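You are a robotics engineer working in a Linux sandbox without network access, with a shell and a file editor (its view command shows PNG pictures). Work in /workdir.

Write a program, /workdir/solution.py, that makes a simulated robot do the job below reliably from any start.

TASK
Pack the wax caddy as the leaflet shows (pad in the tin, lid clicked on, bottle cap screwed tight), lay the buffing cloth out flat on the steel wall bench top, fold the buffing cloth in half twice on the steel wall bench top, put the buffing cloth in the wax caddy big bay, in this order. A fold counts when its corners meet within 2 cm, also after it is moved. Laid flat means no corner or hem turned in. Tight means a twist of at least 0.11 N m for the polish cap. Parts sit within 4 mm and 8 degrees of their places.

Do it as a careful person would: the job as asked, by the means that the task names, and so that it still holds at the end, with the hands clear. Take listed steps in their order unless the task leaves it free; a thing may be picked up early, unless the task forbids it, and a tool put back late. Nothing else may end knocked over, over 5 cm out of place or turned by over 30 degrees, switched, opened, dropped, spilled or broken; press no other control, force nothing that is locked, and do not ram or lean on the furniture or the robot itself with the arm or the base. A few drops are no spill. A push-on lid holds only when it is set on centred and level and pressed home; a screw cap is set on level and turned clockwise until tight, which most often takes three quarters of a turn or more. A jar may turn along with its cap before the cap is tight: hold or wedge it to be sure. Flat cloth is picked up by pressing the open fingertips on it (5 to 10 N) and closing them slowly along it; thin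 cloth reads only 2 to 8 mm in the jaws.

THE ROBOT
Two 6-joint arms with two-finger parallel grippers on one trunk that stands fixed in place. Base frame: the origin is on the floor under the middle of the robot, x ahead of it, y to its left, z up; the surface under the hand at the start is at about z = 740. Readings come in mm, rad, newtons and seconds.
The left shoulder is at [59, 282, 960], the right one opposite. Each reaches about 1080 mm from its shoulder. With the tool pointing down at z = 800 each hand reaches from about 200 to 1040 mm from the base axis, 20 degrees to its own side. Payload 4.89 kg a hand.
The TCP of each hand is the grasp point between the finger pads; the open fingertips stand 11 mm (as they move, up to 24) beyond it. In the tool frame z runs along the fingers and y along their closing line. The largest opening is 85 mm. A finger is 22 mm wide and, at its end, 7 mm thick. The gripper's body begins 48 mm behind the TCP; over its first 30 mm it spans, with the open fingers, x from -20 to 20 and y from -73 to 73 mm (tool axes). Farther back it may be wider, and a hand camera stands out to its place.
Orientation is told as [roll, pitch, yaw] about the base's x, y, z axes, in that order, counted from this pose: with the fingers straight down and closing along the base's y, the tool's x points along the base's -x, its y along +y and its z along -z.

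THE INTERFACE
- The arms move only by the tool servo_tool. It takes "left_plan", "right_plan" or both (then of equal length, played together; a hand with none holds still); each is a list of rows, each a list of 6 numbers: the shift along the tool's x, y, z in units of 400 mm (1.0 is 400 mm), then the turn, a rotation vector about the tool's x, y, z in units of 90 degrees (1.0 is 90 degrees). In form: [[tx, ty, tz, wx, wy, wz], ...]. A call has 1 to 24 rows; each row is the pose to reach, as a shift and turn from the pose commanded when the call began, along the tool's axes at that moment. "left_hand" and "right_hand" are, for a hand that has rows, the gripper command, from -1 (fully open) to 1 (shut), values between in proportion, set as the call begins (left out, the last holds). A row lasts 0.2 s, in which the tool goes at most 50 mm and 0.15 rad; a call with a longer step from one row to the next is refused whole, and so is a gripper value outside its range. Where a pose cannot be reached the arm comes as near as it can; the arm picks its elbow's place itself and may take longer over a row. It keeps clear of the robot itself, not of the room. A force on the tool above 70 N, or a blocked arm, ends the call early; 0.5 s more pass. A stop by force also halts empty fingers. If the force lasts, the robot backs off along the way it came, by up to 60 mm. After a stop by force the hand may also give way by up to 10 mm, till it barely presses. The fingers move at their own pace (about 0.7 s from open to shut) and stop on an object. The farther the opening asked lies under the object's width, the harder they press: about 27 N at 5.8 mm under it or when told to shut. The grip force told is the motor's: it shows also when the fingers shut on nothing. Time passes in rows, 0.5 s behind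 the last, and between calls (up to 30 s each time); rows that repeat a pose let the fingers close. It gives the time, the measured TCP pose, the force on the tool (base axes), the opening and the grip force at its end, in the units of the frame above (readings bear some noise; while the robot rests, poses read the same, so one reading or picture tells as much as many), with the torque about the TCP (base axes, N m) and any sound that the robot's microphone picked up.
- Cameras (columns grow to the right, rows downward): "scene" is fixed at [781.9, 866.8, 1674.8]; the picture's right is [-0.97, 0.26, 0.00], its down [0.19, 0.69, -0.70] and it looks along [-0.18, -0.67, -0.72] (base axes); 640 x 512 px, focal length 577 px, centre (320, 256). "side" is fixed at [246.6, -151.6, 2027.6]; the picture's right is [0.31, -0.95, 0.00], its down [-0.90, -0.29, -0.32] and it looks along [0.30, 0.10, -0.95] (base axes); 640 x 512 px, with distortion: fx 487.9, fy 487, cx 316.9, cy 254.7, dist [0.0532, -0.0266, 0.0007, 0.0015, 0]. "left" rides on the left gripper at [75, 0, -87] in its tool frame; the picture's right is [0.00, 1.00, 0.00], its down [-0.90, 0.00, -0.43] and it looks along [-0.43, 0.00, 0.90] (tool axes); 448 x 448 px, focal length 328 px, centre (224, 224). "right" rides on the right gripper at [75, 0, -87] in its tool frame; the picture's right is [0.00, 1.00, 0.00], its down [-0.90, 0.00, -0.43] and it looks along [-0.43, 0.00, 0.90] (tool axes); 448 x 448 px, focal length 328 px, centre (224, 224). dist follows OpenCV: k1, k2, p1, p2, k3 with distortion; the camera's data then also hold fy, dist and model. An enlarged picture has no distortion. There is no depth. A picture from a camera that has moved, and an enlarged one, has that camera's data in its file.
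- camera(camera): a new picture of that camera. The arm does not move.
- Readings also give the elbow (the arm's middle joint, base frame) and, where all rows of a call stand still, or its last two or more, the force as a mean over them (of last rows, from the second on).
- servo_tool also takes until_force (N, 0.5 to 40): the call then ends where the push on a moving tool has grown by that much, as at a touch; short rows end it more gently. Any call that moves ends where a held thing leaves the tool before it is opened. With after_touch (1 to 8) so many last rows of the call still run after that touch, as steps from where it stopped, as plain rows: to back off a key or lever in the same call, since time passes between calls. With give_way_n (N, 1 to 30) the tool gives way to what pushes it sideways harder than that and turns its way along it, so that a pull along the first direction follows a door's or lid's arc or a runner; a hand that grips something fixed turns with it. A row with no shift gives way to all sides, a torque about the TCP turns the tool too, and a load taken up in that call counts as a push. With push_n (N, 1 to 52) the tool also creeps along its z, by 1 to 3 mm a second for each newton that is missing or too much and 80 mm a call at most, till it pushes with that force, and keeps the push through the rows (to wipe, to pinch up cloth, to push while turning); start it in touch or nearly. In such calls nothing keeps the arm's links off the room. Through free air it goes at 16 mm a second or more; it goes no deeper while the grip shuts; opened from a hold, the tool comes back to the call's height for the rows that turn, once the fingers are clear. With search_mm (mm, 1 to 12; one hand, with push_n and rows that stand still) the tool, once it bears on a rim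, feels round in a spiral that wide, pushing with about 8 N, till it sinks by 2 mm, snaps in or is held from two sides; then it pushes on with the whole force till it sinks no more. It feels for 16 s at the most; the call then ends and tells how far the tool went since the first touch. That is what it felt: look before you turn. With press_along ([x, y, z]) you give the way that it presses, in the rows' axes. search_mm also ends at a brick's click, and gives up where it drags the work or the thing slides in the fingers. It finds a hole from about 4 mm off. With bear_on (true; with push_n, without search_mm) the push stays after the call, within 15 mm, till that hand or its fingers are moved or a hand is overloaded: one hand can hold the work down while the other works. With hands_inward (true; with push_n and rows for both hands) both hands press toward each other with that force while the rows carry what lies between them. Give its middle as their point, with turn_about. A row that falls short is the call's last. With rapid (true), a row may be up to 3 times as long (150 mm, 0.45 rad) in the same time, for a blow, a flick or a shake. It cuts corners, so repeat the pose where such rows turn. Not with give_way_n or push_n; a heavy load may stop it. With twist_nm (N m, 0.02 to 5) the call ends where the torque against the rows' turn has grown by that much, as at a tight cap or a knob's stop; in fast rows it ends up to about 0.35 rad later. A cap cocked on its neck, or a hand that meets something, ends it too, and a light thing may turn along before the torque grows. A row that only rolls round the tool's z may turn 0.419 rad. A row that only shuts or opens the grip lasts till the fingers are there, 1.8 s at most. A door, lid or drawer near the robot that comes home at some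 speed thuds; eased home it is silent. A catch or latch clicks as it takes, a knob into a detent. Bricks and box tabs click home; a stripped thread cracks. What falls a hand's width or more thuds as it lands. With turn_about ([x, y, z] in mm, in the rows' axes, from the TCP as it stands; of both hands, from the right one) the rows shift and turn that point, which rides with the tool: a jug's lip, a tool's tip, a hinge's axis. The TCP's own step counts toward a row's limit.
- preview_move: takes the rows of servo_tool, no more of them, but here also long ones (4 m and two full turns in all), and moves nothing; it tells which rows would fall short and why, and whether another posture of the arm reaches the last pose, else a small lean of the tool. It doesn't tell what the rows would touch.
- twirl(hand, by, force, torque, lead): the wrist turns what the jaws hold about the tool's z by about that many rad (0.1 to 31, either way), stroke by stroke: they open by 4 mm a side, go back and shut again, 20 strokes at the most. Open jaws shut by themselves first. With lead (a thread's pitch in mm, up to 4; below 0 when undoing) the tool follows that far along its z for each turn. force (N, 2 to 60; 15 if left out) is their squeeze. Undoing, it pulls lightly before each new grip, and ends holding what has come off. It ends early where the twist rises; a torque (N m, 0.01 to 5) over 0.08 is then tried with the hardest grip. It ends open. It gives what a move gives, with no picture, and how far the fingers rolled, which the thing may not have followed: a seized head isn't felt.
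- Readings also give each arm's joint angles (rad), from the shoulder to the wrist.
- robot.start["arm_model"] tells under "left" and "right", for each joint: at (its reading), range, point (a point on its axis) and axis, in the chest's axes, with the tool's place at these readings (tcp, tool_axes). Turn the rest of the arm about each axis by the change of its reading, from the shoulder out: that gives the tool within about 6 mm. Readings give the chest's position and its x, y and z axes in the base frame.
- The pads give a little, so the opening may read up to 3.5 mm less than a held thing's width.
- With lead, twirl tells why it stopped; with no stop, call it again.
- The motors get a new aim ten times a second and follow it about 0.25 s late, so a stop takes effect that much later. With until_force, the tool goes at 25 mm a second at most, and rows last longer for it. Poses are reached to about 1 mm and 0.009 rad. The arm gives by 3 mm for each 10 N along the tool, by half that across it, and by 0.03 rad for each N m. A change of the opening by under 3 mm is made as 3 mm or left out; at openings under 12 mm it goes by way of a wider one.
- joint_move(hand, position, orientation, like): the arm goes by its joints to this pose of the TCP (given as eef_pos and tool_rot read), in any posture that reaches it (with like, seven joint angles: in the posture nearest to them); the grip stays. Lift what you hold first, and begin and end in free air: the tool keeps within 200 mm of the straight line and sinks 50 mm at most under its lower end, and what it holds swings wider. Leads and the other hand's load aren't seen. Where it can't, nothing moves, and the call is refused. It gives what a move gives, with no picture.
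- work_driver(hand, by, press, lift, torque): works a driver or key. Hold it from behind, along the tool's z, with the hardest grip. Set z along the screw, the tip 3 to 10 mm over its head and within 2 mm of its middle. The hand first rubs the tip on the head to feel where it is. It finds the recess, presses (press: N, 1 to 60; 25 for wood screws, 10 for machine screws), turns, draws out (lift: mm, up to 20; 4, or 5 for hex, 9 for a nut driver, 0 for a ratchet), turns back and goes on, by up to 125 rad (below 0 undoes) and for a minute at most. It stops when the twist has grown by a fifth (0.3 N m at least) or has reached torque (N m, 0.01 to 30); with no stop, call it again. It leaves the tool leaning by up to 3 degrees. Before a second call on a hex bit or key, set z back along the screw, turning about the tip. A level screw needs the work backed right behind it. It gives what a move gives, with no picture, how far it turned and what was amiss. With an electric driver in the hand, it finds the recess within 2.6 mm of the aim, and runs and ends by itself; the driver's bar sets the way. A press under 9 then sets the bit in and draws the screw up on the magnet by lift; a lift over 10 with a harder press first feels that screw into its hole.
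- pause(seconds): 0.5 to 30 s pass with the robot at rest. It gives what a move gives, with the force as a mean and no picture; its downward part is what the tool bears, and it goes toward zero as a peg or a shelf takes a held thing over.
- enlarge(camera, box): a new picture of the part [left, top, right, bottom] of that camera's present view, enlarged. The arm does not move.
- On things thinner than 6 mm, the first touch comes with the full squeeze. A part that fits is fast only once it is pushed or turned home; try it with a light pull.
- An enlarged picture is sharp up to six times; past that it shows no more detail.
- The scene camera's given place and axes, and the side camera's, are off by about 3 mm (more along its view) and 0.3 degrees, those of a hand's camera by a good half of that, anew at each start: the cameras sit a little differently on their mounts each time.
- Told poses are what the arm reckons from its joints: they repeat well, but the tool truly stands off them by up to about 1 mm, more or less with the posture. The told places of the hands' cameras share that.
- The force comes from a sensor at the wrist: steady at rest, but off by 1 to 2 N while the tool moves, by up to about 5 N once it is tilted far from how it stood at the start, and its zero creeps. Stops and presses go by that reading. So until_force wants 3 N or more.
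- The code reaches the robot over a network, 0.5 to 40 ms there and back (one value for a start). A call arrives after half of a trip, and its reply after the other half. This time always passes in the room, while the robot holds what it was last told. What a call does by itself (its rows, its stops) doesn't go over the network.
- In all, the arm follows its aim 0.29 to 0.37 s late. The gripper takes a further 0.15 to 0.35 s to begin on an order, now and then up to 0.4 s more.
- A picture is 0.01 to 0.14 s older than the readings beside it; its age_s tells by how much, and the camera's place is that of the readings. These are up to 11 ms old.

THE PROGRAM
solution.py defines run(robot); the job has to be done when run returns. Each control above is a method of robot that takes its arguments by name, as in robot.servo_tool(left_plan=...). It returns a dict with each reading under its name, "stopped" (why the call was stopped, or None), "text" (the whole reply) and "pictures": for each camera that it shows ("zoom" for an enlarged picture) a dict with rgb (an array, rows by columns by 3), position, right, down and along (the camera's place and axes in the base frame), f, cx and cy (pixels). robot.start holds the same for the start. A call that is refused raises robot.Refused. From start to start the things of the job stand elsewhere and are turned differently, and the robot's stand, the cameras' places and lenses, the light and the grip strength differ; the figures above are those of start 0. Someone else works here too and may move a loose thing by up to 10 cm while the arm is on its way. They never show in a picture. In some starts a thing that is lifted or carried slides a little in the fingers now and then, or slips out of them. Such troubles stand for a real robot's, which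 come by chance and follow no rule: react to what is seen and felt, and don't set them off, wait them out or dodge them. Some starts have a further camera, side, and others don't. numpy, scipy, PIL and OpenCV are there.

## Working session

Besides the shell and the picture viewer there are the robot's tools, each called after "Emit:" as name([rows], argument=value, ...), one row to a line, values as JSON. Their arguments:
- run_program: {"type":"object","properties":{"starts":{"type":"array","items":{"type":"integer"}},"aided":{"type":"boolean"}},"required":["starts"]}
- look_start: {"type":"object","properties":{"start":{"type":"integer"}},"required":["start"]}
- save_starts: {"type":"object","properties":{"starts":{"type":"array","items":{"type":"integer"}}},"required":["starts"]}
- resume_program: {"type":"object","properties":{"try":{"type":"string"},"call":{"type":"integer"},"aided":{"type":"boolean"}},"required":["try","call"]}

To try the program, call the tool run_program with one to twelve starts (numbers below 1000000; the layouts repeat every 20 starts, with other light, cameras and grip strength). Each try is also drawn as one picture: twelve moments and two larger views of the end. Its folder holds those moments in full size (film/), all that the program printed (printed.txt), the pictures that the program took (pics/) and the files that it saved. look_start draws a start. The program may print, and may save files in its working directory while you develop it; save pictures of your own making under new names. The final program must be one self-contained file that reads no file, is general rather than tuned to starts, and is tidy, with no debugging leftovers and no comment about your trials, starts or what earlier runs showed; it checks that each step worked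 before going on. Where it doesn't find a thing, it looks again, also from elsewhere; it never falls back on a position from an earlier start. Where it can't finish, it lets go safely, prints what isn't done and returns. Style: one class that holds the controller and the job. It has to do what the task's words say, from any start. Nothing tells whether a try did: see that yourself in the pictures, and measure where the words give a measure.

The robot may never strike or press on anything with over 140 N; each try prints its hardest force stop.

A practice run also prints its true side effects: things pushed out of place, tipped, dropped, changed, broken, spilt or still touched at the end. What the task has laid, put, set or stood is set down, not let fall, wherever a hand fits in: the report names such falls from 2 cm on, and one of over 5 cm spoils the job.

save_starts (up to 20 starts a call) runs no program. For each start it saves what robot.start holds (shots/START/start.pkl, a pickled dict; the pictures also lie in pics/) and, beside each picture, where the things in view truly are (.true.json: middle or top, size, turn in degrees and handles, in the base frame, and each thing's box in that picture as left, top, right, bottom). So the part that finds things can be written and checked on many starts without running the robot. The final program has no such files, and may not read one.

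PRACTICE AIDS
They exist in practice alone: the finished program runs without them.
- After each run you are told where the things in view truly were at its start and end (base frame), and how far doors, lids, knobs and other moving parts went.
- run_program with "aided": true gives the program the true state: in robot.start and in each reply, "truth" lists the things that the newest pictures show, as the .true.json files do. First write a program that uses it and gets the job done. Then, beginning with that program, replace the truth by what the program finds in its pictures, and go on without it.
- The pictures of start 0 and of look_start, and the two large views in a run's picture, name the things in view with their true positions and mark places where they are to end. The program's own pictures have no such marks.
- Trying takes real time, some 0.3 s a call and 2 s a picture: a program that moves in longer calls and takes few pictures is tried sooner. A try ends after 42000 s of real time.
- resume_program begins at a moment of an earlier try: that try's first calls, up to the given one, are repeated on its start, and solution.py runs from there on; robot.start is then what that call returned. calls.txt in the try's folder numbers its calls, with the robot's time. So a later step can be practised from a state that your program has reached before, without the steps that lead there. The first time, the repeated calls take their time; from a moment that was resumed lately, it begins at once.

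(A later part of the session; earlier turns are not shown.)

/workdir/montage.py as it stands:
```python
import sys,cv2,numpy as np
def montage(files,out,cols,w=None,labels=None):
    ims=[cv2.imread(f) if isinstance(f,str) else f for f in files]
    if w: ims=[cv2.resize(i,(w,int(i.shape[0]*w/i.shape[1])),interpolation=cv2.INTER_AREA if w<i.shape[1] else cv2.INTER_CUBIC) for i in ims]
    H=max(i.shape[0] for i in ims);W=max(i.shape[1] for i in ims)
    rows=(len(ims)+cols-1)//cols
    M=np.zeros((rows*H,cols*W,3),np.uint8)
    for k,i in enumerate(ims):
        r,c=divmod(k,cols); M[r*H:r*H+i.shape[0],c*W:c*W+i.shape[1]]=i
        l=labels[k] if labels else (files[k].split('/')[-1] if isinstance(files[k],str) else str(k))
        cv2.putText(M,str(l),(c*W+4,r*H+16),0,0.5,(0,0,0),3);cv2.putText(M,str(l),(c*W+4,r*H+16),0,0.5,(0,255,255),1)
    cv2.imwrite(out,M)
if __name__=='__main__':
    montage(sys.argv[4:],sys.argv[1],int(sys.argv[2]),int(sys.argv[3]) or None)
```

```bash
cd /workdir && cut -c1-260 runs/051_start93/log.txt | head -120; ls runs/051_start93 | head -100 | tr '\n' ' '
```

```text
[   0   0.0] VAR 5.0 3 GFB
[  61  13.0] survey [ 689. -379.] [ 834.7 -238.4  849.4  181.4] {'tin': array([455. , -12.8]), 'pad': array([602.6, 266.2]), 'lid': array([512.6,  79. ]), 'bottle': array([615.2,   3.4]), 'cap': array([732.2,  82.6]), 'brush': array([615.2, 484. ])}
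[  86  21.1] centre middle well [ 838.  -389.5] [ 840.5 -391.7   20. ] 0.81 None
[ 103  26.3] centre middle well [ 838.  -389.5] [ 839.7 -391.1   20. ] 0.86 None
[ 120  32.0] centre tin [455.  -12.8] [456.6 -11.4  25.5] 0.57 ([456.0, -11.0, 759.0], 0)
[ 137  37.6] gripped tin | r [457.1, -11.5, 781.1] F[0.1, -0.6, 3.1] o56.2 g44.2  
[ 159  43.9] carried tin top 863 | r [840.1, -377.8, 862.1] F[0.0, -0.1, -1.2] o56.2 g44.3  
[ 163  44.9] centre big well [ 840.1 -313.9] [ 840.  -313.5   28.9] 0.84 None
[ 185  50.6] lowered gap 14.7 | r [841.0, -314.4, 799.6] F[-0.3, 0.3, 0.5] o56.2 g43.4 stopped in row 9 (right hand): the force on the tool changed by as muc 
[ 212  56.3]   !STOP ['insert', 'pack', 'pack_caddy', 'run', '<module>'] stopped in row 2 (right hand): it sank and bears again, or is held from two sides; the commanded pose is now the measured one []
[ 212  56.3] searched gap -0.4 | r [839.4, -314.5, 784.5] F[-0.4, -0.4, 2.1] o56.2 g43.4 stopped in row 2 (right hand): it sank and bears again, or is held fro 
[ 232  62.6] centre tin [ 840.4 -313.7] [ 838.7 -316.    25.8] 0.8 ([839.0, -315.0, 763.0], 0)
[ 252  68.8] centre pad [602.6 266.2] [601.4 265.   21.6] 0.84 ([602.0, 265.0, 748.0], 0)
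[ 270  74.0] gripped pad | l [601.3, 264.9, 768.6] F[-0.6, -0.4, 0.0] o43.9 g43.0  
[ 287  78.7] carried pad top 810 | l [437.8, -46.1, 784.2] F[-0.1, 0.1, 0.3] o43.9 g44.0  
[ 296  81.0] lowered gap -0.0 | l [436.7, -45.8, 768.5] F[-0.1, -0.1, 0.6] o43.9 g43.5 stopped in row 8 (left hand): the force on the tool changed by as much 
[ 320  88.8] centre pad [437.8 -46.1] [437.  -46.5  21.5] 0.53 ([437.0, -46.0, 748.0], 0)
[ 339  94.2] gripped pad | r [437.5, -46.8, 768.8] F[-0.2, 0.0, 0.2] o43.9 g43.8  
[ 363 100.3] carried pad top 885 | r [841.9, -376.5, 886.5] F[-0.2, 0.4, -0.3] o43.9 g43.7  
[ 369 101.3] centre tin [ 840.4 -313.7] [ 838.9 -316.4   25.8] 0.82 ([839.0, -315.0, 763.0], 0)
[ 391 107.4] lowered gap 0.4 | r [839.1, -316.8, 806.9] F[-0.3, 0.5, 0.8] o43.9 g43.4 stopped in row 9 (right hand): the force on the tool changed by as muc 
[ 410 113.7] centre pad [ 839.3 -316.7] [ 838.5 -318.9   22.1] 0.49 ([839.0, -317.0, 786.0], 0)
[ 420 117.1] centre lid [512.6  79. ] [512.   78.   28.3] 0.63 ([512.0, 79.0, 752.0], 0)
[ 440 122.5] gripped lid | r [512.6, 77.9, 767.8] F[0.2, -0.1, 0.3] o57.6 g44.1  
[ 468 128.4] carried lid top 871 | r [690.7, -383.6, 790.1] F[0.4, -0.1, 0.0] o56.5 g40.0  
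[ 481 131.0] lowered gap -0.1 | r [690.3, -383.2, 771.4] F[0.3, -0.1, 0.1] o56.5 g40.6 stopped in row 9 (right hand): the force on the tool changed by as muc 
[ 499 134.5] carried lid top 885 | r [839.8, -382.1, 884.2] F[-0.1, -0.1, -0.2] o56.5 g40.4  
[ 504 135.5] centre filled tin [ 839.3 -316.7] [ 838.8 -317.4   25.8] 0.51 ([839.0, -315.0, 763.0], 0)
[ 536 142.0] lowered gap 1.1 | r [839.9, -317.5, 804.1] F[-0.2, 0.1, 0.9] o56.5 g39.9 stopped in row 10 (right hand): the force on the tool changed by as mu 
[ 555 148.2] centre lid [ 839.2 -317.7] [ 839.1 -316.9   28.3] 0.6 ([839.0, -316.0, 788.0], 0)
[ 580 155.4] pressed lid | r [840.0, -317.0, 821.5] F[-8.1, -0.3, 30.1] o0.0 g33.9  ['heard: snap']
[ 597 160.5] centre bottle [615.2   3.4] [615.6   2.6  18.5] 0.4 ([615.0, 4.0, 784.0], 0)
[ 619 167.9] gripped bottle | r [615.7, 2.4, 803.0] F[0.4, -0.4, -0.2] o36.4 g42.7  
[ 642 174.3] carried bottle top 863 | r [837.8, -462.0, 861.9] F[0.2, -0.2, -0.8] o36.4 g42.5  
[ 647 175.3] centre middle well [ 839.2 -395.2] [ 838.1 -394.8   20. ] 0.86 None
[ 662 180.8] lowered gap 0.4 | r [838.4, -394.8, 807.2] F[0.1, 0.2, 0.1] o36.0 g42.1 stopped in row 14 (right hand): the force on the tool changed by as mu 
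[ 675 186.2] centre bottle [ 838.6 -395.1] [ 838.4 -394.4   18.6] 0.83 ([838.0, -393.0, 788.0], 0)
[ 690 192.0] centre cap [732.2  82.6] [732.7  83.3  12.4] 0.74 ([733.0, 83.0, 748.0], 0)
[ 706 196.9] gripped cap | l [732.9, 83.2, 767.4] F[-0.2, -0.4, 1.0] o24.8 g44.0  
[ 723 200.4] carried cap top 783 | l [600.2, 9.3, 784.4] F[0.1, 0.5, -0.2] o24.8 g43.4  
[ 733 202.8] lowered gap -0.4 | l [599.5, 10.3, 767.5] F[-0.5, 0.0, 0.7] o24.8 g43.9 stopped in row 8 (left hand): the force on the tool changed by as much 
[ 756 210.7] centre cap [600.2   9.3] [599.6   9.1  12.4] 0.76 ([600.0, 10.0, 748.0], 0)
[ 771 215.5] gripped cap | r [600.0, 7.8, 767.6] F[0.3, -0.3, 0.3] o24.8 g43.6  
[ 793 220.5] carried cap top 815 | r [690.8, -383.9, 791.4] F[0.0, 0.1, -0.1] o24.8 g44.2  
[ 805 224.0] lowered gap -2.6 | r [689.2, -384.3, 769.3] F[0.7, 0.7, 2.9] o24.5 g43.6  
[ 821 227.9] carried cap top 936 | r [838.5, -460.5, 936.4] F[-0.2, 0.2, -0.7] o24.5 g44.1  
[ 826 228.9] centre bottle [ 838.6 -395.1] [ 838.2 -394.3   18.6] 0.83 ([838.0, -393.0, 788.0], 0)
[ 864 237.1] lowered gap 0.7 | r [838.6, -394.7, 855.6] F[-0.4, -0.3, 0.7] o24.5 g43.8 stopped in row 10 (right hand): the force on the tool changed by as mu 
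[ 917 246.0] screwed -2.74 0.0 [0.4 0.1 7.7]
[ 938 252.9] centre cap [ 838.6 -394.6] None 0.07 ([852.0, -355.0, 772.0], 90)
[ 938 252.9] look again cap | r [838.8, -459.0, 947.4] F[0.4, -0.7, -0.5] o31.3 g0.1  
[ 952 257.4] found None {'name': 'polish cap', 'centre': [852.0, -355.0, 772.0], 'size': [25.0, 25.0, 17.0], 'yaw': -58.0, 'tilt': 90, 'foot_top_z': [755.0, 788.0]}
[ 999 272.1] survey [ 688.  -381.8] [ 834.7 -238.4  849.4  181.4] {'brush': array([615.2, 484. ])}
[ 999 272.1] uncover cap [700.5 204.4]
[1009 276.1] spots {'left': (array([811., 315.]), 45)}
[1133 287.3] shut | l [811.8, 315.7, 767.9] F[-1.4, -0.3, 6.8] o2.9 g18.2  
[1152 288.5] trial | l [810.9, 315.3, 784.4] F[-0.3, -0.1, -0.7] o2.9 g18.3  
[1256 306.1] survey [ 687.5 -381.7] [ 834.7 -238.4  849.4  181.4] {'brush': array([615.2, 484. ])}
[1256 306.1] uncover cap [744.7 238.5]
[1264 309.2] spots {'left': (array([855., 349.]), 45)}
[1351 317.1] shut | l [856.7, 349.8, 770.7] F[-0.2, 1.7, 8.2] o2.5 g44.1  
[1366 318.3] trial | l [855.6, 349.3, 786.5] F[-0.4, -0.2, 0.0] o1.4 g44.1  
[1456 336.4] survey [ 688.  -381.7] [ 834.7 -238.4  849.4  181.4] {'brush': array([615.2, 484. ])}
[1501 350.1] survey [ 687.9 -381.4] [ 834.7 -238.4  849.4  181.4] {'brush': array([615.2, 484. ])}
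[1545 364.2] survey [ 688. -383.] [ 834.7 -238.4  849.4  181.4] {'brush': array([615.2, 484. ])}
[1589 379.5] survey [ 687.8 -381.6] [ 834.7 -238.4  849.4  181.4] {'brush': array([615.2, 484. ])}
[1632 394.3] survey [ 688.  -381.8] [ 834.7 -238.4  849.4  181.4] {'brush': array([615.2, 484. ])}
[1677 408.7] survey [ 688. -383.] [ 834.7 -238.4  849.4  181.4] {'brush': array([615.2, 484. ])}
[1717 422.8] survey [ 687. -383.] [ 834.7 -238.4  849.4  181.4] {'brush': array([615.2, 484. ])}
[1755 435.9] survey [ 688.  -381.6] [ 834.7 -238.4  849.4  181.4] {'brush': array([615.2, 484. ])}
[1755 435.9] FAILED PACK Unfinished('the cap could not be found or picked up') Traceback (most recent call last):
  File "solution.py", line 1420, in run
    try: s.pack_caddy(); s.log('PACKED')
         ~~~~~~~~~~~~^^
  File "solution.py", line 768, in pack_caddy
    self.pack(name)
    ~~~~~~~~~^^^^^^
  File "solution.py", line 704, in pack
    self.fetch(name)
    ~~~~~~~~~~^^^^^^
  File "solution.py", line 650, in fetch
    raise Unfinished(f"the {name} could not be found or picked up")
<run_path>.Unfinished: the cap could not be found or picked up

[1805 452.2] survey [ 687.5 -381.7] [ 834.7 -238.4  849.4  181.4] {'brush': array([615.2, 484. ])}
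[1809 452.2] swept [('tin', [840.0, -316.0, 763.0]), ('pad', [839.0, -318.0, 786.0]), ('lid', [840.0, -316.0, 786.0]), ('bottle', [837.0, -395.0, 788.0]), ('cap', [852.0, -355.0, 772.0]), ('brush', [616.0, 484.0, 778.0])] [ 687.5 -381.7]
[1842 463.8] VIEW p174 0.422 0.43 781.0 0.7T3 2.3 4.1 5.4 6.4 [[996, 432, 741], [1001, 340, 755], [783, 275, 741], [844, 458, 741]]
[1843 463.8] pair 71.3 1
[1843 463.8] HOIST [845.1 458.5] 0.7
[1843 463.8] spots {'left': (array([833., 429.]), -44)}
[1891 472.1] shut | l [834.0, 427.7, 765.7] F[-0.6, 0.5, 7.1] o2.5 g43.8  
[1903 473.6] trial | l [832.8, 427.2, 787.2] F[-0.5, 0.1, -0.6] o2.5 g43.3  
[1912 475.0] trial | l [833.7, 428.1, 825.4] F[-0.5, 0.2, -0.4] o2.5 g43.9  
[2011 488.4] trailed [0.7 0.7] | l [714.1, 159.7, 766.7] F[-0.5, 0.1, 0.3] o2.5 g44.0  
[2057 499.2] VIEW p179 0.392 0.4 796.0 1.3T1 2.0T3 2.8 6.4T0 7.0 [[740, 86, 741], [510, -45, 742], [695, 100, 741], [750, 171, 741]]
[2057 499.2] pair 5.8 1
[2057 499.2] SPREAD
[2057 499.2] spots {'left': (array([648., 145.]), -25), 'right': (array([525., -17.]), -5)}
[2116 507.2] shut | l [636.9, 130.2, 766.6] F[0.3, -1.0, 6.6] o3.6 g43.8 | r [536.3, -2.7, 765.2] F[0.9, 0.3, 5.7] o2.5 g44.3  
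[2134 508.6] trial | l [636.6, 130.3, 787.7] F[0.1, 0.0, -1.0] o3.2 g43.2 | r [536.4, -3.5, 786.8] F[0.3, -0.2, -0.6] o2.5 g43.8  
[2149 510.3] trial | l [636.6, 130.6, 837.3] F[-0.5, -0.2, -0.8] o3.2 g43.6 | r [536.1, -2.3, 835.3] F[0.4, 0.2, -0.5] o2.5 g43.6  
[2180 513.4] lifted | l [565.1, 89.7, 1089.9] F[0.1, -0.2, -0.5] o3.2 g44.0 | r [565.6, -70.5, 1089.8] F[-0.2, -0.1, -0.1] o2.5 g43.6  
[2208 516.7] taut 274 | l [565.4, 147.1, 1090.2] F[-0.5, -1.8, -0.5] o3.2 g44.2 | r [565.0, -126.9, 1089.4] F[0.0, 1.6, 0.1] o2.5 g43.8 stopped in row 14 (left hand): the force on the tool changed by as muc 
[2208 516.7] FLING
[2252 521.0] drawn | l [403.4, 143.2, 817.5] F[-0.1, -1.1, -0.4] o3.2 g44.1 | r [403.3, -123.3, 818.8] F[0.4, 1.0, -0.1] o2.5 g43.1  
[2351 538.5] VIEW p184 0.680 0.69 759.0 0.6T3 0.9T1 0.9T0 4.3 [[602, 13, 741], [356, -147, 743], [483, 73, 741], [430, 250, 741]]
[2351 538.5] pair 1.6 -1
[2351 538.5] SPREAD
[2351 538.5] spots {'left': (array([439., 219.]), 36), 'right': (array([576.,  32.]), 33)}
[2467 551.8] shut | l [449.8, 204.7, 765.4] F[-1.6, 0.1, 10.1] o2.9 g8.9 | r [566.4, 46.6, 765.3] F[1.0, -0.3, 6.3] o2.5 g43.6  
[2488 553.2] trial | l [449.7, 205.0, 788.5] F[-0.1, 0.0, -1.0] o2.5 g8.1 | r [565.7, 46.7, 786.5] F[0.2, 0.0, -0.6] o2.5 g43.8  
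[2513 554.8] trial | l [449.8, 204.5, 834.9] F[-0.6, -0.5, -0.7] o2.5 g8.1 | r [566.3, 47.0, 835.9] F[0.6, 0.0, -0.4] o2.5 g43.6  
[2572 557.9] lifted | l [564.5, 103.8, 1090.8] F[-0.7, 0.2, -0.6] o2.5 g8.2 | r [564.2, -83.7, 1090.3] F[0.0, 0.5, -0.4] o2.5 g43.5  
[2605 559.4] taut 213 | l [564.8, 117.3, 1090.7] F[-0.1, -2.9, -0.6] o2.9 g8.5 | r [564.0, -96.0, 1089.4] F[0.0, 2.3, -0.6] o2.5 g43.6 stopped in row 5 (left hand): the force on the tool changed by as much 
[2605 559.4] FLING
[2695 564.1] drawn | l [726.5, 114.1, 833.8] F[-0.1, -0.1, -0.4] o2.5 g8.4 | r [726.9, -92.5, 836.2] F[0.6, -0.2, -0.6] o2.5 g44.0  
[2870 581.1] VIEW p189 0.886 0.89 766.0 0.7T2 1.1T0 1.5T1 1.7T3 8.9 [[774, -141, 741], [535, -148, 743], [502, 143, 741], [790, 152, 743]]
[2870 581.1] HAUL
[2990 597.2] VIEW p194 0.983 0.99 748.0 0.3T2 0.7T0 1.0T1 1.4T3 [[750, -115, 741], [455, -149, 743], [424, 144, 741], [716, 171, 743]]
[2990 597.2] flat? side 288 dent 3 ['3.0', '-0.8', '1.7', '-0.2']
calls.txt film film.png log.txt p001_survey_.json p001_survey_.png p002_survey_.json p002_survey_.png p003_survey_.json p003_survey_.png p004_survey_.json p004_survey_.png p005_survey_.json p005_survey_.png p006_survey_.json p006_survey_.png p007_survey_.json p007_survey_.png p008_survey_.json p008_survey_.png p009_survey_.json p009_survey_.png p010_survey_.json p010_survey_.png p011_survey_.json p011_survey_.png p012_survey_.json p012_survey_.png p013_centre_middlewell.json p013_centre_middlewell.png p014_centre_middlewell.json p014_centre_middlewell.png p015_centre_tin.json p015_centre_tin.png p016_pick_tin.json p016_pick_tin.png p017_centre_bigwell.json p017_centre_bigwell.png p018_centre_tin.json p018_centre_tin.png p019_centre_pad.json p019_centre_pad.png p020_pick_pad.json p020_pick_pad.png p021_centre_pad.json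 p021_centre_pad.png p022_pick_pad.json p022_pick_pad.png p023_centre_tin.json p023_centre_tin.png p024_centre_pad.json p024_centre_pad.png p025_centre_lid.json p025_centre_lid.png p026_pick_lid.json p026_pick_lid.png p027_centre_filledtin.json p027_centre_filledtin.png p028_centre_lid.json p028_centre_lid.png p029_centre_bottle.json p029_centre_bottle.png p030_pick_bottle.json p030_pick_bottle.png p031_centre_middlewell.json p031_centre_middlewell.png p032_centre_bottle.json p032_centre_bottle.png p033_centre_cap.json p033_centre_cap.png p034_pick_cap.json p034_pick_cap.png p035_centre_cap.json p035_centre_cap.png p036_pick_cap.json p036_pick_cap.png p037_centre_bottle.json p037_centre_bottle.png p038_centre_cap.json p038_centre_cap.png p039_look_again_cap.json p039_look_again_cap.png p040_look_again_cap.json p040_look_again_cap.png p041_look_again_cap.json p041_look_again_cap.png p042_survey_.json p042_survey_.png p043_survey_.json p043_survey_.png p044_survey_.json p044_survey_.png p045_survey_.json p045_survey_.png p046_survey_.json p046_survey_.png p047_survey_.json p047_survey_.png p048_survey_.json p048_survey_.png 
```

```bash
cd /workdir && for k in 88 89 90 91 92 93 94 95 96 97 98 99; do echo "== $k"; awk '/gripped cap \| r/{f=1} f{print} /centre cap \[ 8|centre cap \[ 7|centre cap \[ 6|centre cap \[ 9/{ if(f && c++>=0 && s) exit} /screwed/{s=1}' runs/051_start$k/log.txt | cut -c1-190 | grep -v carried | head -12; done
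```

```text
== 88
[ 785 226.9] gripped cap | r [428.7, 161.6, 768.5] F[-0.2, -0.1, 0.2] o24.4 g28.9  
[ 815 234.9] lowered gap 0.3 | r [591.9, -278.9, 772.2] F[-0.4, 0.5, 1.4] o24.4 g28.8 stopped in row 9 (right hand): the force on the tool changed by as muc 
[ 836 239.8] centre bottle [ 741.3 -290.1] [ 742.9 -290.7   18.8] 0.83 ([742.0, -290.0, 788.0], 0)
[ 871 248.2] lowered gap -2.5 | r [742.4, -290.8, 852.7] F[-1.1, 0.2, 0.8] o24.4 g28.6 stopped in row 10 (right hand): the force on the tool changed by as mu 
[ 930 256.8] screwed -2.60 0.04 [-1.9  2.   6.7]
[ 954 263.0] centre cap [ 742.8 -290.3] [ 742.8 -290.6   12.4] 0.79 ([742.0, -290.0, 833.0], 0)
== 89
[ 929 253.4] gripped cap | r [396.8, 76.3, 767.7] F[0.1, 0.2, 0.4] o24.4 g27.6  
[ 967 262.5] lowered gap -0.1 | r [637.3, -437.2, 771.8] F[0.4, 0.1, 1.2] o24.4 g27.5 stopped in row 10 (right hand): the force on the tool changed by as mu 
[ 991 267.5] centre bottle [ 786.2 -447.5] [ 786.8 -450.8   18.4] 0.79 ([786.0, -447.0, 788.0], 0)
[1027 275.6] lowered gap 5.4 | r [786.4, -448.2, 860.3] F[-0.3, 0.4, 1.3] o24.4 g27.3 stopped in row 10 (right hand): the force on the tool changed by as mu 
[1094 286.9]   !STOP ['insert', 'pack', 'pack_caddy', 'run', '<module>'] stopped in row 2 (right hand): it sank and bears again, or is held from two sides; the commanded pose is now the meas
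[1094 286.9] searched gap -1.0 | r [783.7, -444.9, 853.9] F[0.0, -0.4, 2.1] o24.4 g28.1 stopped in row 2 (right hand): it sank and bears again, or is held fro 
[1151 296.3] screwed -2.82 0.01 [ 0.5 -0.4  5.9]
[1172 303.0] centre cap [ 786.6 -448.4] [ 785.2 -448.8   12. ] 0.76 ([784.0, -445.0, 833.0], 0)
== 90
[ 774 220.8] gripped cap | r [404.2, 135.6, 768.2] F[0.3, -0.3, 0.3] o24.8 g24.9  
[ 804 229.5] lowered gap 0.1 | r [588.4, -379.3, 772.0] F[0.5, 0.2, 0.9] o24.8 g25.3 stopped in row 9 (right hand): the force on the tool changed by as muc 
[ 822 234.5] centre bottle [ 737. -390.] [ 735.6 -391.5   18.6] 0.83 ([737.0, -391.0, 788.0], 0)
[ 853 242.6] lowered gap 4.4 | r [736.2, -390.7, 859.4] F[0.7, 0.0, 0.6] o24.8 g24.7 stopped in row 10 (right hand): the force on the tool changed by as mu 
[ 921 259.8] searched gap -3.6 | r [737.4, -392.0, 851.4] F[-1.0, 1.7, 9.5] o24.8 g25.3  
[ 974 269.0] screwed -2.75 0.06 [-0.3  0.1  5.3]
[ 992 274.8] centre cap [ 735.5 -390.7] [ 735.1 -392.8   12.2] 0.78 ([737.0, -392.0, 833.0], 0)
== 91
[ 718 199.2] gripped cap | r [669.6, -173.5, 768.2] F[0.1, 0.5, 0.6] o24.4 g20.2  
[ 753 206.3] lowered gap 0.1 | r [642.1, -480.6, 772.0] F[0.3, 1.0, 1.1] o24.4 g20.6 stopped in row 9 (right hand): the force on the tool changed by as muc 
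[ 774 211.3] centre bottle [ 790.9 -490.7] [ 793.6 -491.6   18.6] 0.82 ([791.0, -491.0, 788.0], 0)
[ 810 219.7] lowered gap 1.3 | r [792.2, -491.3, 856.3] F[-0.4, 0.5, 1.2] o24.4 g21.5 stopped in row 10 (right hand): the force on the tool changed by as mu 
[ 868 229.1] screwed -2.88 0.01 [-2.4  1.   5.1]
[ 889 235.7] centre cap [ 792.2 -491.3] [ 794.  -491.4   12.2] 0.76 ([792.0, -491.0, 833.0], 0)
== 92
[ 858 240.1] gripped cap | r [521.9, 24.5, 767.9] F[-0.1, -0.4, 0.8] o24.9 g29.9  
[ 894 248.5] lowered gap 0.2 | r [691.0, -426.2, 772.1] F[0.4, -0.4, 0.1] o24.9 g29.9 stopped in row 9 (right hand): the force on the tool changed by as muc 
[ 913 253.5] centre bottle [ 839.6 -436.6] [ 838.1 -437.2   18.6] 0.82 ([839.0, -438.0, 788.0], 0)
[ 951 261.5] lowered gap 4.2 | r [839.0, -437.3, 859.3] F[-0.6, -0.4, -0.1] o24.9 g29.8 stopped in row 10 (right hand): the force on the tool changed by as mu 
[1059 279.2] searched gap -3.2 | r [839.2, -437.7, 851.9] F[0.5, 0.4, 7.5] o24.3 g29.7  
[1107 288.6] screwed -2.80 0.06 [ 1.  -1.2  7.2]
[1129 295.3] centre cap [ 838.7 -436.7] [ 838.  -438.1   12.2] 0.8 ([839.0, -438.0, 833.0], 0)
== 93
[ 771 215.5] gripped cap | r [600.0, 7.8, 767.6] F[0.3, -0.3, 0.3] o24.8 g43.6  
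[ 805 224.0] lowered gap -2.6 | r [689.2, -384.3, 769.3] F[0.7, 0.7, 2.9] o24.5 g43.6  
[ 826 228.9] centre bottle [ 838.6 -395.1] [ 838.2 -394.3   18.6] 0.83 ([838.0, -393.0, 788.0], 0)
[ 864 237.1] lowered gap 0.7 | r [838.6, -394.7, 855.6] F[-0.4, -0.3, 0.7] o24.5 g43.8 stopped in row 10 (right hand): the force on the tool changed by as mu 
[ 917 246.0] screwed -2.74 0.0 [0.4 0.1 7.7]
[ 938 252.9] centre cap [ 838.6 -394.6] None 0.07 ([852.0, -355.0, 772.0], 90)
== 94
[ 823 231.9] gripped cap | r [416.7, 119.0, 768.1] F[-0.2, -0.3, 1.3] o24.8 g40.9  
[ 862 240.3] lowered gap -0.0 | r [589.4, -385.7, 771.9] F[-0.3, -0.3, 0.5] o24.8 g40.3 stopped in row 8 (right hand): the force on the tool changed by as muc 
[ 883 245.2] centre bottle [ 738.8 -395.8] [ 738.8 -397.5   18.7] 0.83 ([740.0, -395.0, 788.0], 0)
[ 912 253.1] lowered gap 5.2 | r [740.5, -395.9, 860.1] F[0.1, 0.0, 0.4] o24.5 g40.8 stopped in row 9 (right hand): the force on the tool changed by as muc 
[1022 270.4] searched gap -1.5 | r [736.7, -395.8, 853.4] F[1.2, -2.3, 6.7] o24.5 g40.6  
[1087 279.5] screwed -2.77 0.05 [-0.1  0.   6. ]
[1100 285.2] centre cap [ 740.  -396.5] [ 735.7 -397.4   12.2] 0.79 ([737.0, -395.0, 833.0], 0)
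== 95
[ 690 184.8] gripped cap | r [472.6, 186.0, 767.7] F[0.1, 0.1, 0.8] o24.8 g21.9  
[ 730 194.7] lowered gap -0.4 | r [692.7, -430.6, 771.5] F[0.4, -0.1, 1.2] o24.8 g21.5 stopped in row 9 (right hand): the force on the tool changed by as muc 
[ 751 199.6] centre bottle [ 841.1 -441.1] [ 842.5 -441.2   19. ] 0.81 ([841.0, -442.0, 788.0], 0)
[ 782 207.6] lowered gap 3.9 | r [842.0, -442.1, 858.8] F[0.3, 0.4, 0.6] o24.8 g22.1 stopped in row 9 (right hand): the force on the tool changed by as muc 
[ 867 224.8] searched gap -2.9 | r [845.7, -440.8, 852.0] F[-1.6, 1.9, 7.5] o24.4 g21.9  
[ 929 233.9] screwed -2.80 0.04 [-2.8  0.7  6.9]
[ 951 240.9] centre cap [ 842.1 -442.1] [ 845.9 -438.4   12.4] 0.76 ([844.0, -440.0, 833.0], 0)
== 96
[ 682 190.2] gripped cap | r [481.9, 143.8, 767.7] F[-0.2, -0.2, -0.2] o24.8 g20.8  
[ 711 198.2] lowered gap -0.2 | r [590.7, -329.9, 771.7] F[0.0, -0.1, 0.3] o24.8 g20.9 stopped in row 8 (right hand): the force on the tool changed by as muc 
[ 729 203.0] centre bottle [ 738.8 -340.6] [ 739.1 -339.8   18.8] 0.82 ([739.0, -340.0, 788.0], 0)
[ 763 211.2] lowered gap -0.6 | r [738.2, -340.5, 854.3] F[-0.7, -0.2, 0.4] o24.8 g20.2 stopped in row 10 (right hand): the force on the tool changed by as mu 
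[ 814 220.1] screwed -2.68 0.04 [ 0.4 -0.4  6.8]
[ 837 226.6] centre cap [ 737.9 -340.5] [ 738.6 -340.1   12.3] 0.79 ([738.0, -341.0, 833.0], 0)
== 97
[ 758 207.0] gripped cap | r [452.8, 139.4, 767.3] F[0.5, 0.3, 0.4] o25.0 g42.4  
[ 792 215.0] lowered gap -0.5 | r [588.1, -376.5, 771.4] F[0.5, 0.3, 0.8] o25.0 g42.7 stopped in row 7 (right hand): the force on the tool changed by as muc 
[ 815 219.9] centre bottle [ 737.1 -387. ] [ 737.1 -384.9   18.6] 0.82 ([737.0, -388.0, 788.0], 0)
[ 839 228.1] lowered gap -0.7 | r [736.7, -387.8, 854.2] F[0.5, -0.4, 0.9] o25.0 g42.8 stopped in row 10 (right hand): the force on the tool changed by as mu 
[ 885 237.0] screwed -2.75 0.02 [ 2.  -0.4  5.4]
[ 904 242.7] centre cap [ 736.2 -387.3] [ 736.6 -385.6   12.2] 0.74 ([737.0, -388.0, 833.0], 0)
== 98
[ 709 198.5] gripped cap | r [459.7, -24.6, 768.1] F[-0.4, -0.3, 0.4] o24.8 g32.7  
[ 741 205.5] lowered gap -0.1 | r [589.0, -327.1, 771.8] F[0.1, -0.2, 0.6] o24.8 g32.1 stopped in row 9 (right hand): the force on the tool changed by as muc 
[ 763 210.3] centre bottle [ 738.4 -337.5] [ 736.8 -339.2   18.8] 0.81 ([739.0, -339.0, 788.0], 0)
[ 795 218.3] lowered gap 3.6 | r [737.9, -338.3, 858.5] F[0.4, -0.2, -1.1] o24.8 g32.9 stopped in row 10 (right hand): the force on the tool changed by as mu 
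[ 881 235.7] searched gap -2.3 | r [738.8, -339.1, 852.6] F[0.8, 0.1, 7.1] o24.8 g33.0  
[ 936 244.7] screwed -2.68 0.04 [-0.6 -1.   4.8]
[ 952 250.3] centre cap [ 737.4 -338.3] [ 736.6 -339.1   12.3] 0.79 ([739.0, -339.0, 833.0], 0)
== 99
[ 743 193.9] gripped cap | r [488.7, 116.4, 768.1] F[0.2, -0.3, 0.3] o24.4 g43.3  
[ 782 202.2] lowered gap 0.1 | r [590.9, -382.3, 772.0] F[0.0, -0.2, -0.1] o24.4 g42.6 stopped in row 10 (right hand): the force on the tool changed by as mu 
[ 801 207.0] centre bottle [ 740.3 -392.9] [ 741.5 -391.2   19.2] 0.75 ([741.0, -392.0, 788.0], 0)
[ 843 214.9] lowered gap 3.2 | r [741.2, -392.5, 858.2] F[-0.4, -0.1, 0.5] o24.4 g42.8 stopped in row 10 (right hand): the force on the tool changed by as mu 
[ 867 220.1]   !STOP ['insert', 'pack', 'pack_caddy', 'run', '<module>'] stopped in row 2 (right hand): it sank and bears again, or is held from two sides; the commanded pose is now the meas
[ 867 220.1] searched gap -2.5 | r [742.5, -391.3, 852.5] F[-0.4, 0.1, 0.8] o24.4 g42.7 stopped in row 2 (right hand): it sank and bears again, or is held fro 
[ 923 228.9] screwed -2.75 0.03 [-1.1 -0.6  5.1]
[ 940 234.5] centre cap [ 741.3 -392.7] [ 742.5 -390.1   12.7] 0.71 ([742.0, -390.0, 833.0], 0)
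```

```bash
cd /workdir && awk '$0 ~ /^ *[0-9]+/' runs/051_start93/calls.txt | awk -F' ' '{print}' | cut -c1-220 | awk '{ if ($2+0>225 && $2+0<256) print }' | head -40; head -3 runs/051_start93/calls.txt | cut -c1-300; python3 montage.py m1.png 3 520 runs/051_start93/p037*.png runs/051_start93/p038*.png runs/051_start93/p040*.png
```

```text
148 227.9 s servo_tool
149 228.9 s pause
150 228.9 s enlarge
151 231.6 s servo_tool
152 234.4 s servo_tool
153 237.1 s servo_tool
154 242.0 s servo_tool
155 246.0 s servo_tool
156 246.8 s servo_tool
157 248.9 s servo_tool
158 249.9 s servo_tool
159 251.9 s servo_tool
160 252.9 s pause
161 252.9 s enlarge
162 254.8 s servo_tool
163 254.8 s camera
1 1.9 s servo_tool
2 4.4 s servo_tool
3 4.4 s camera
```

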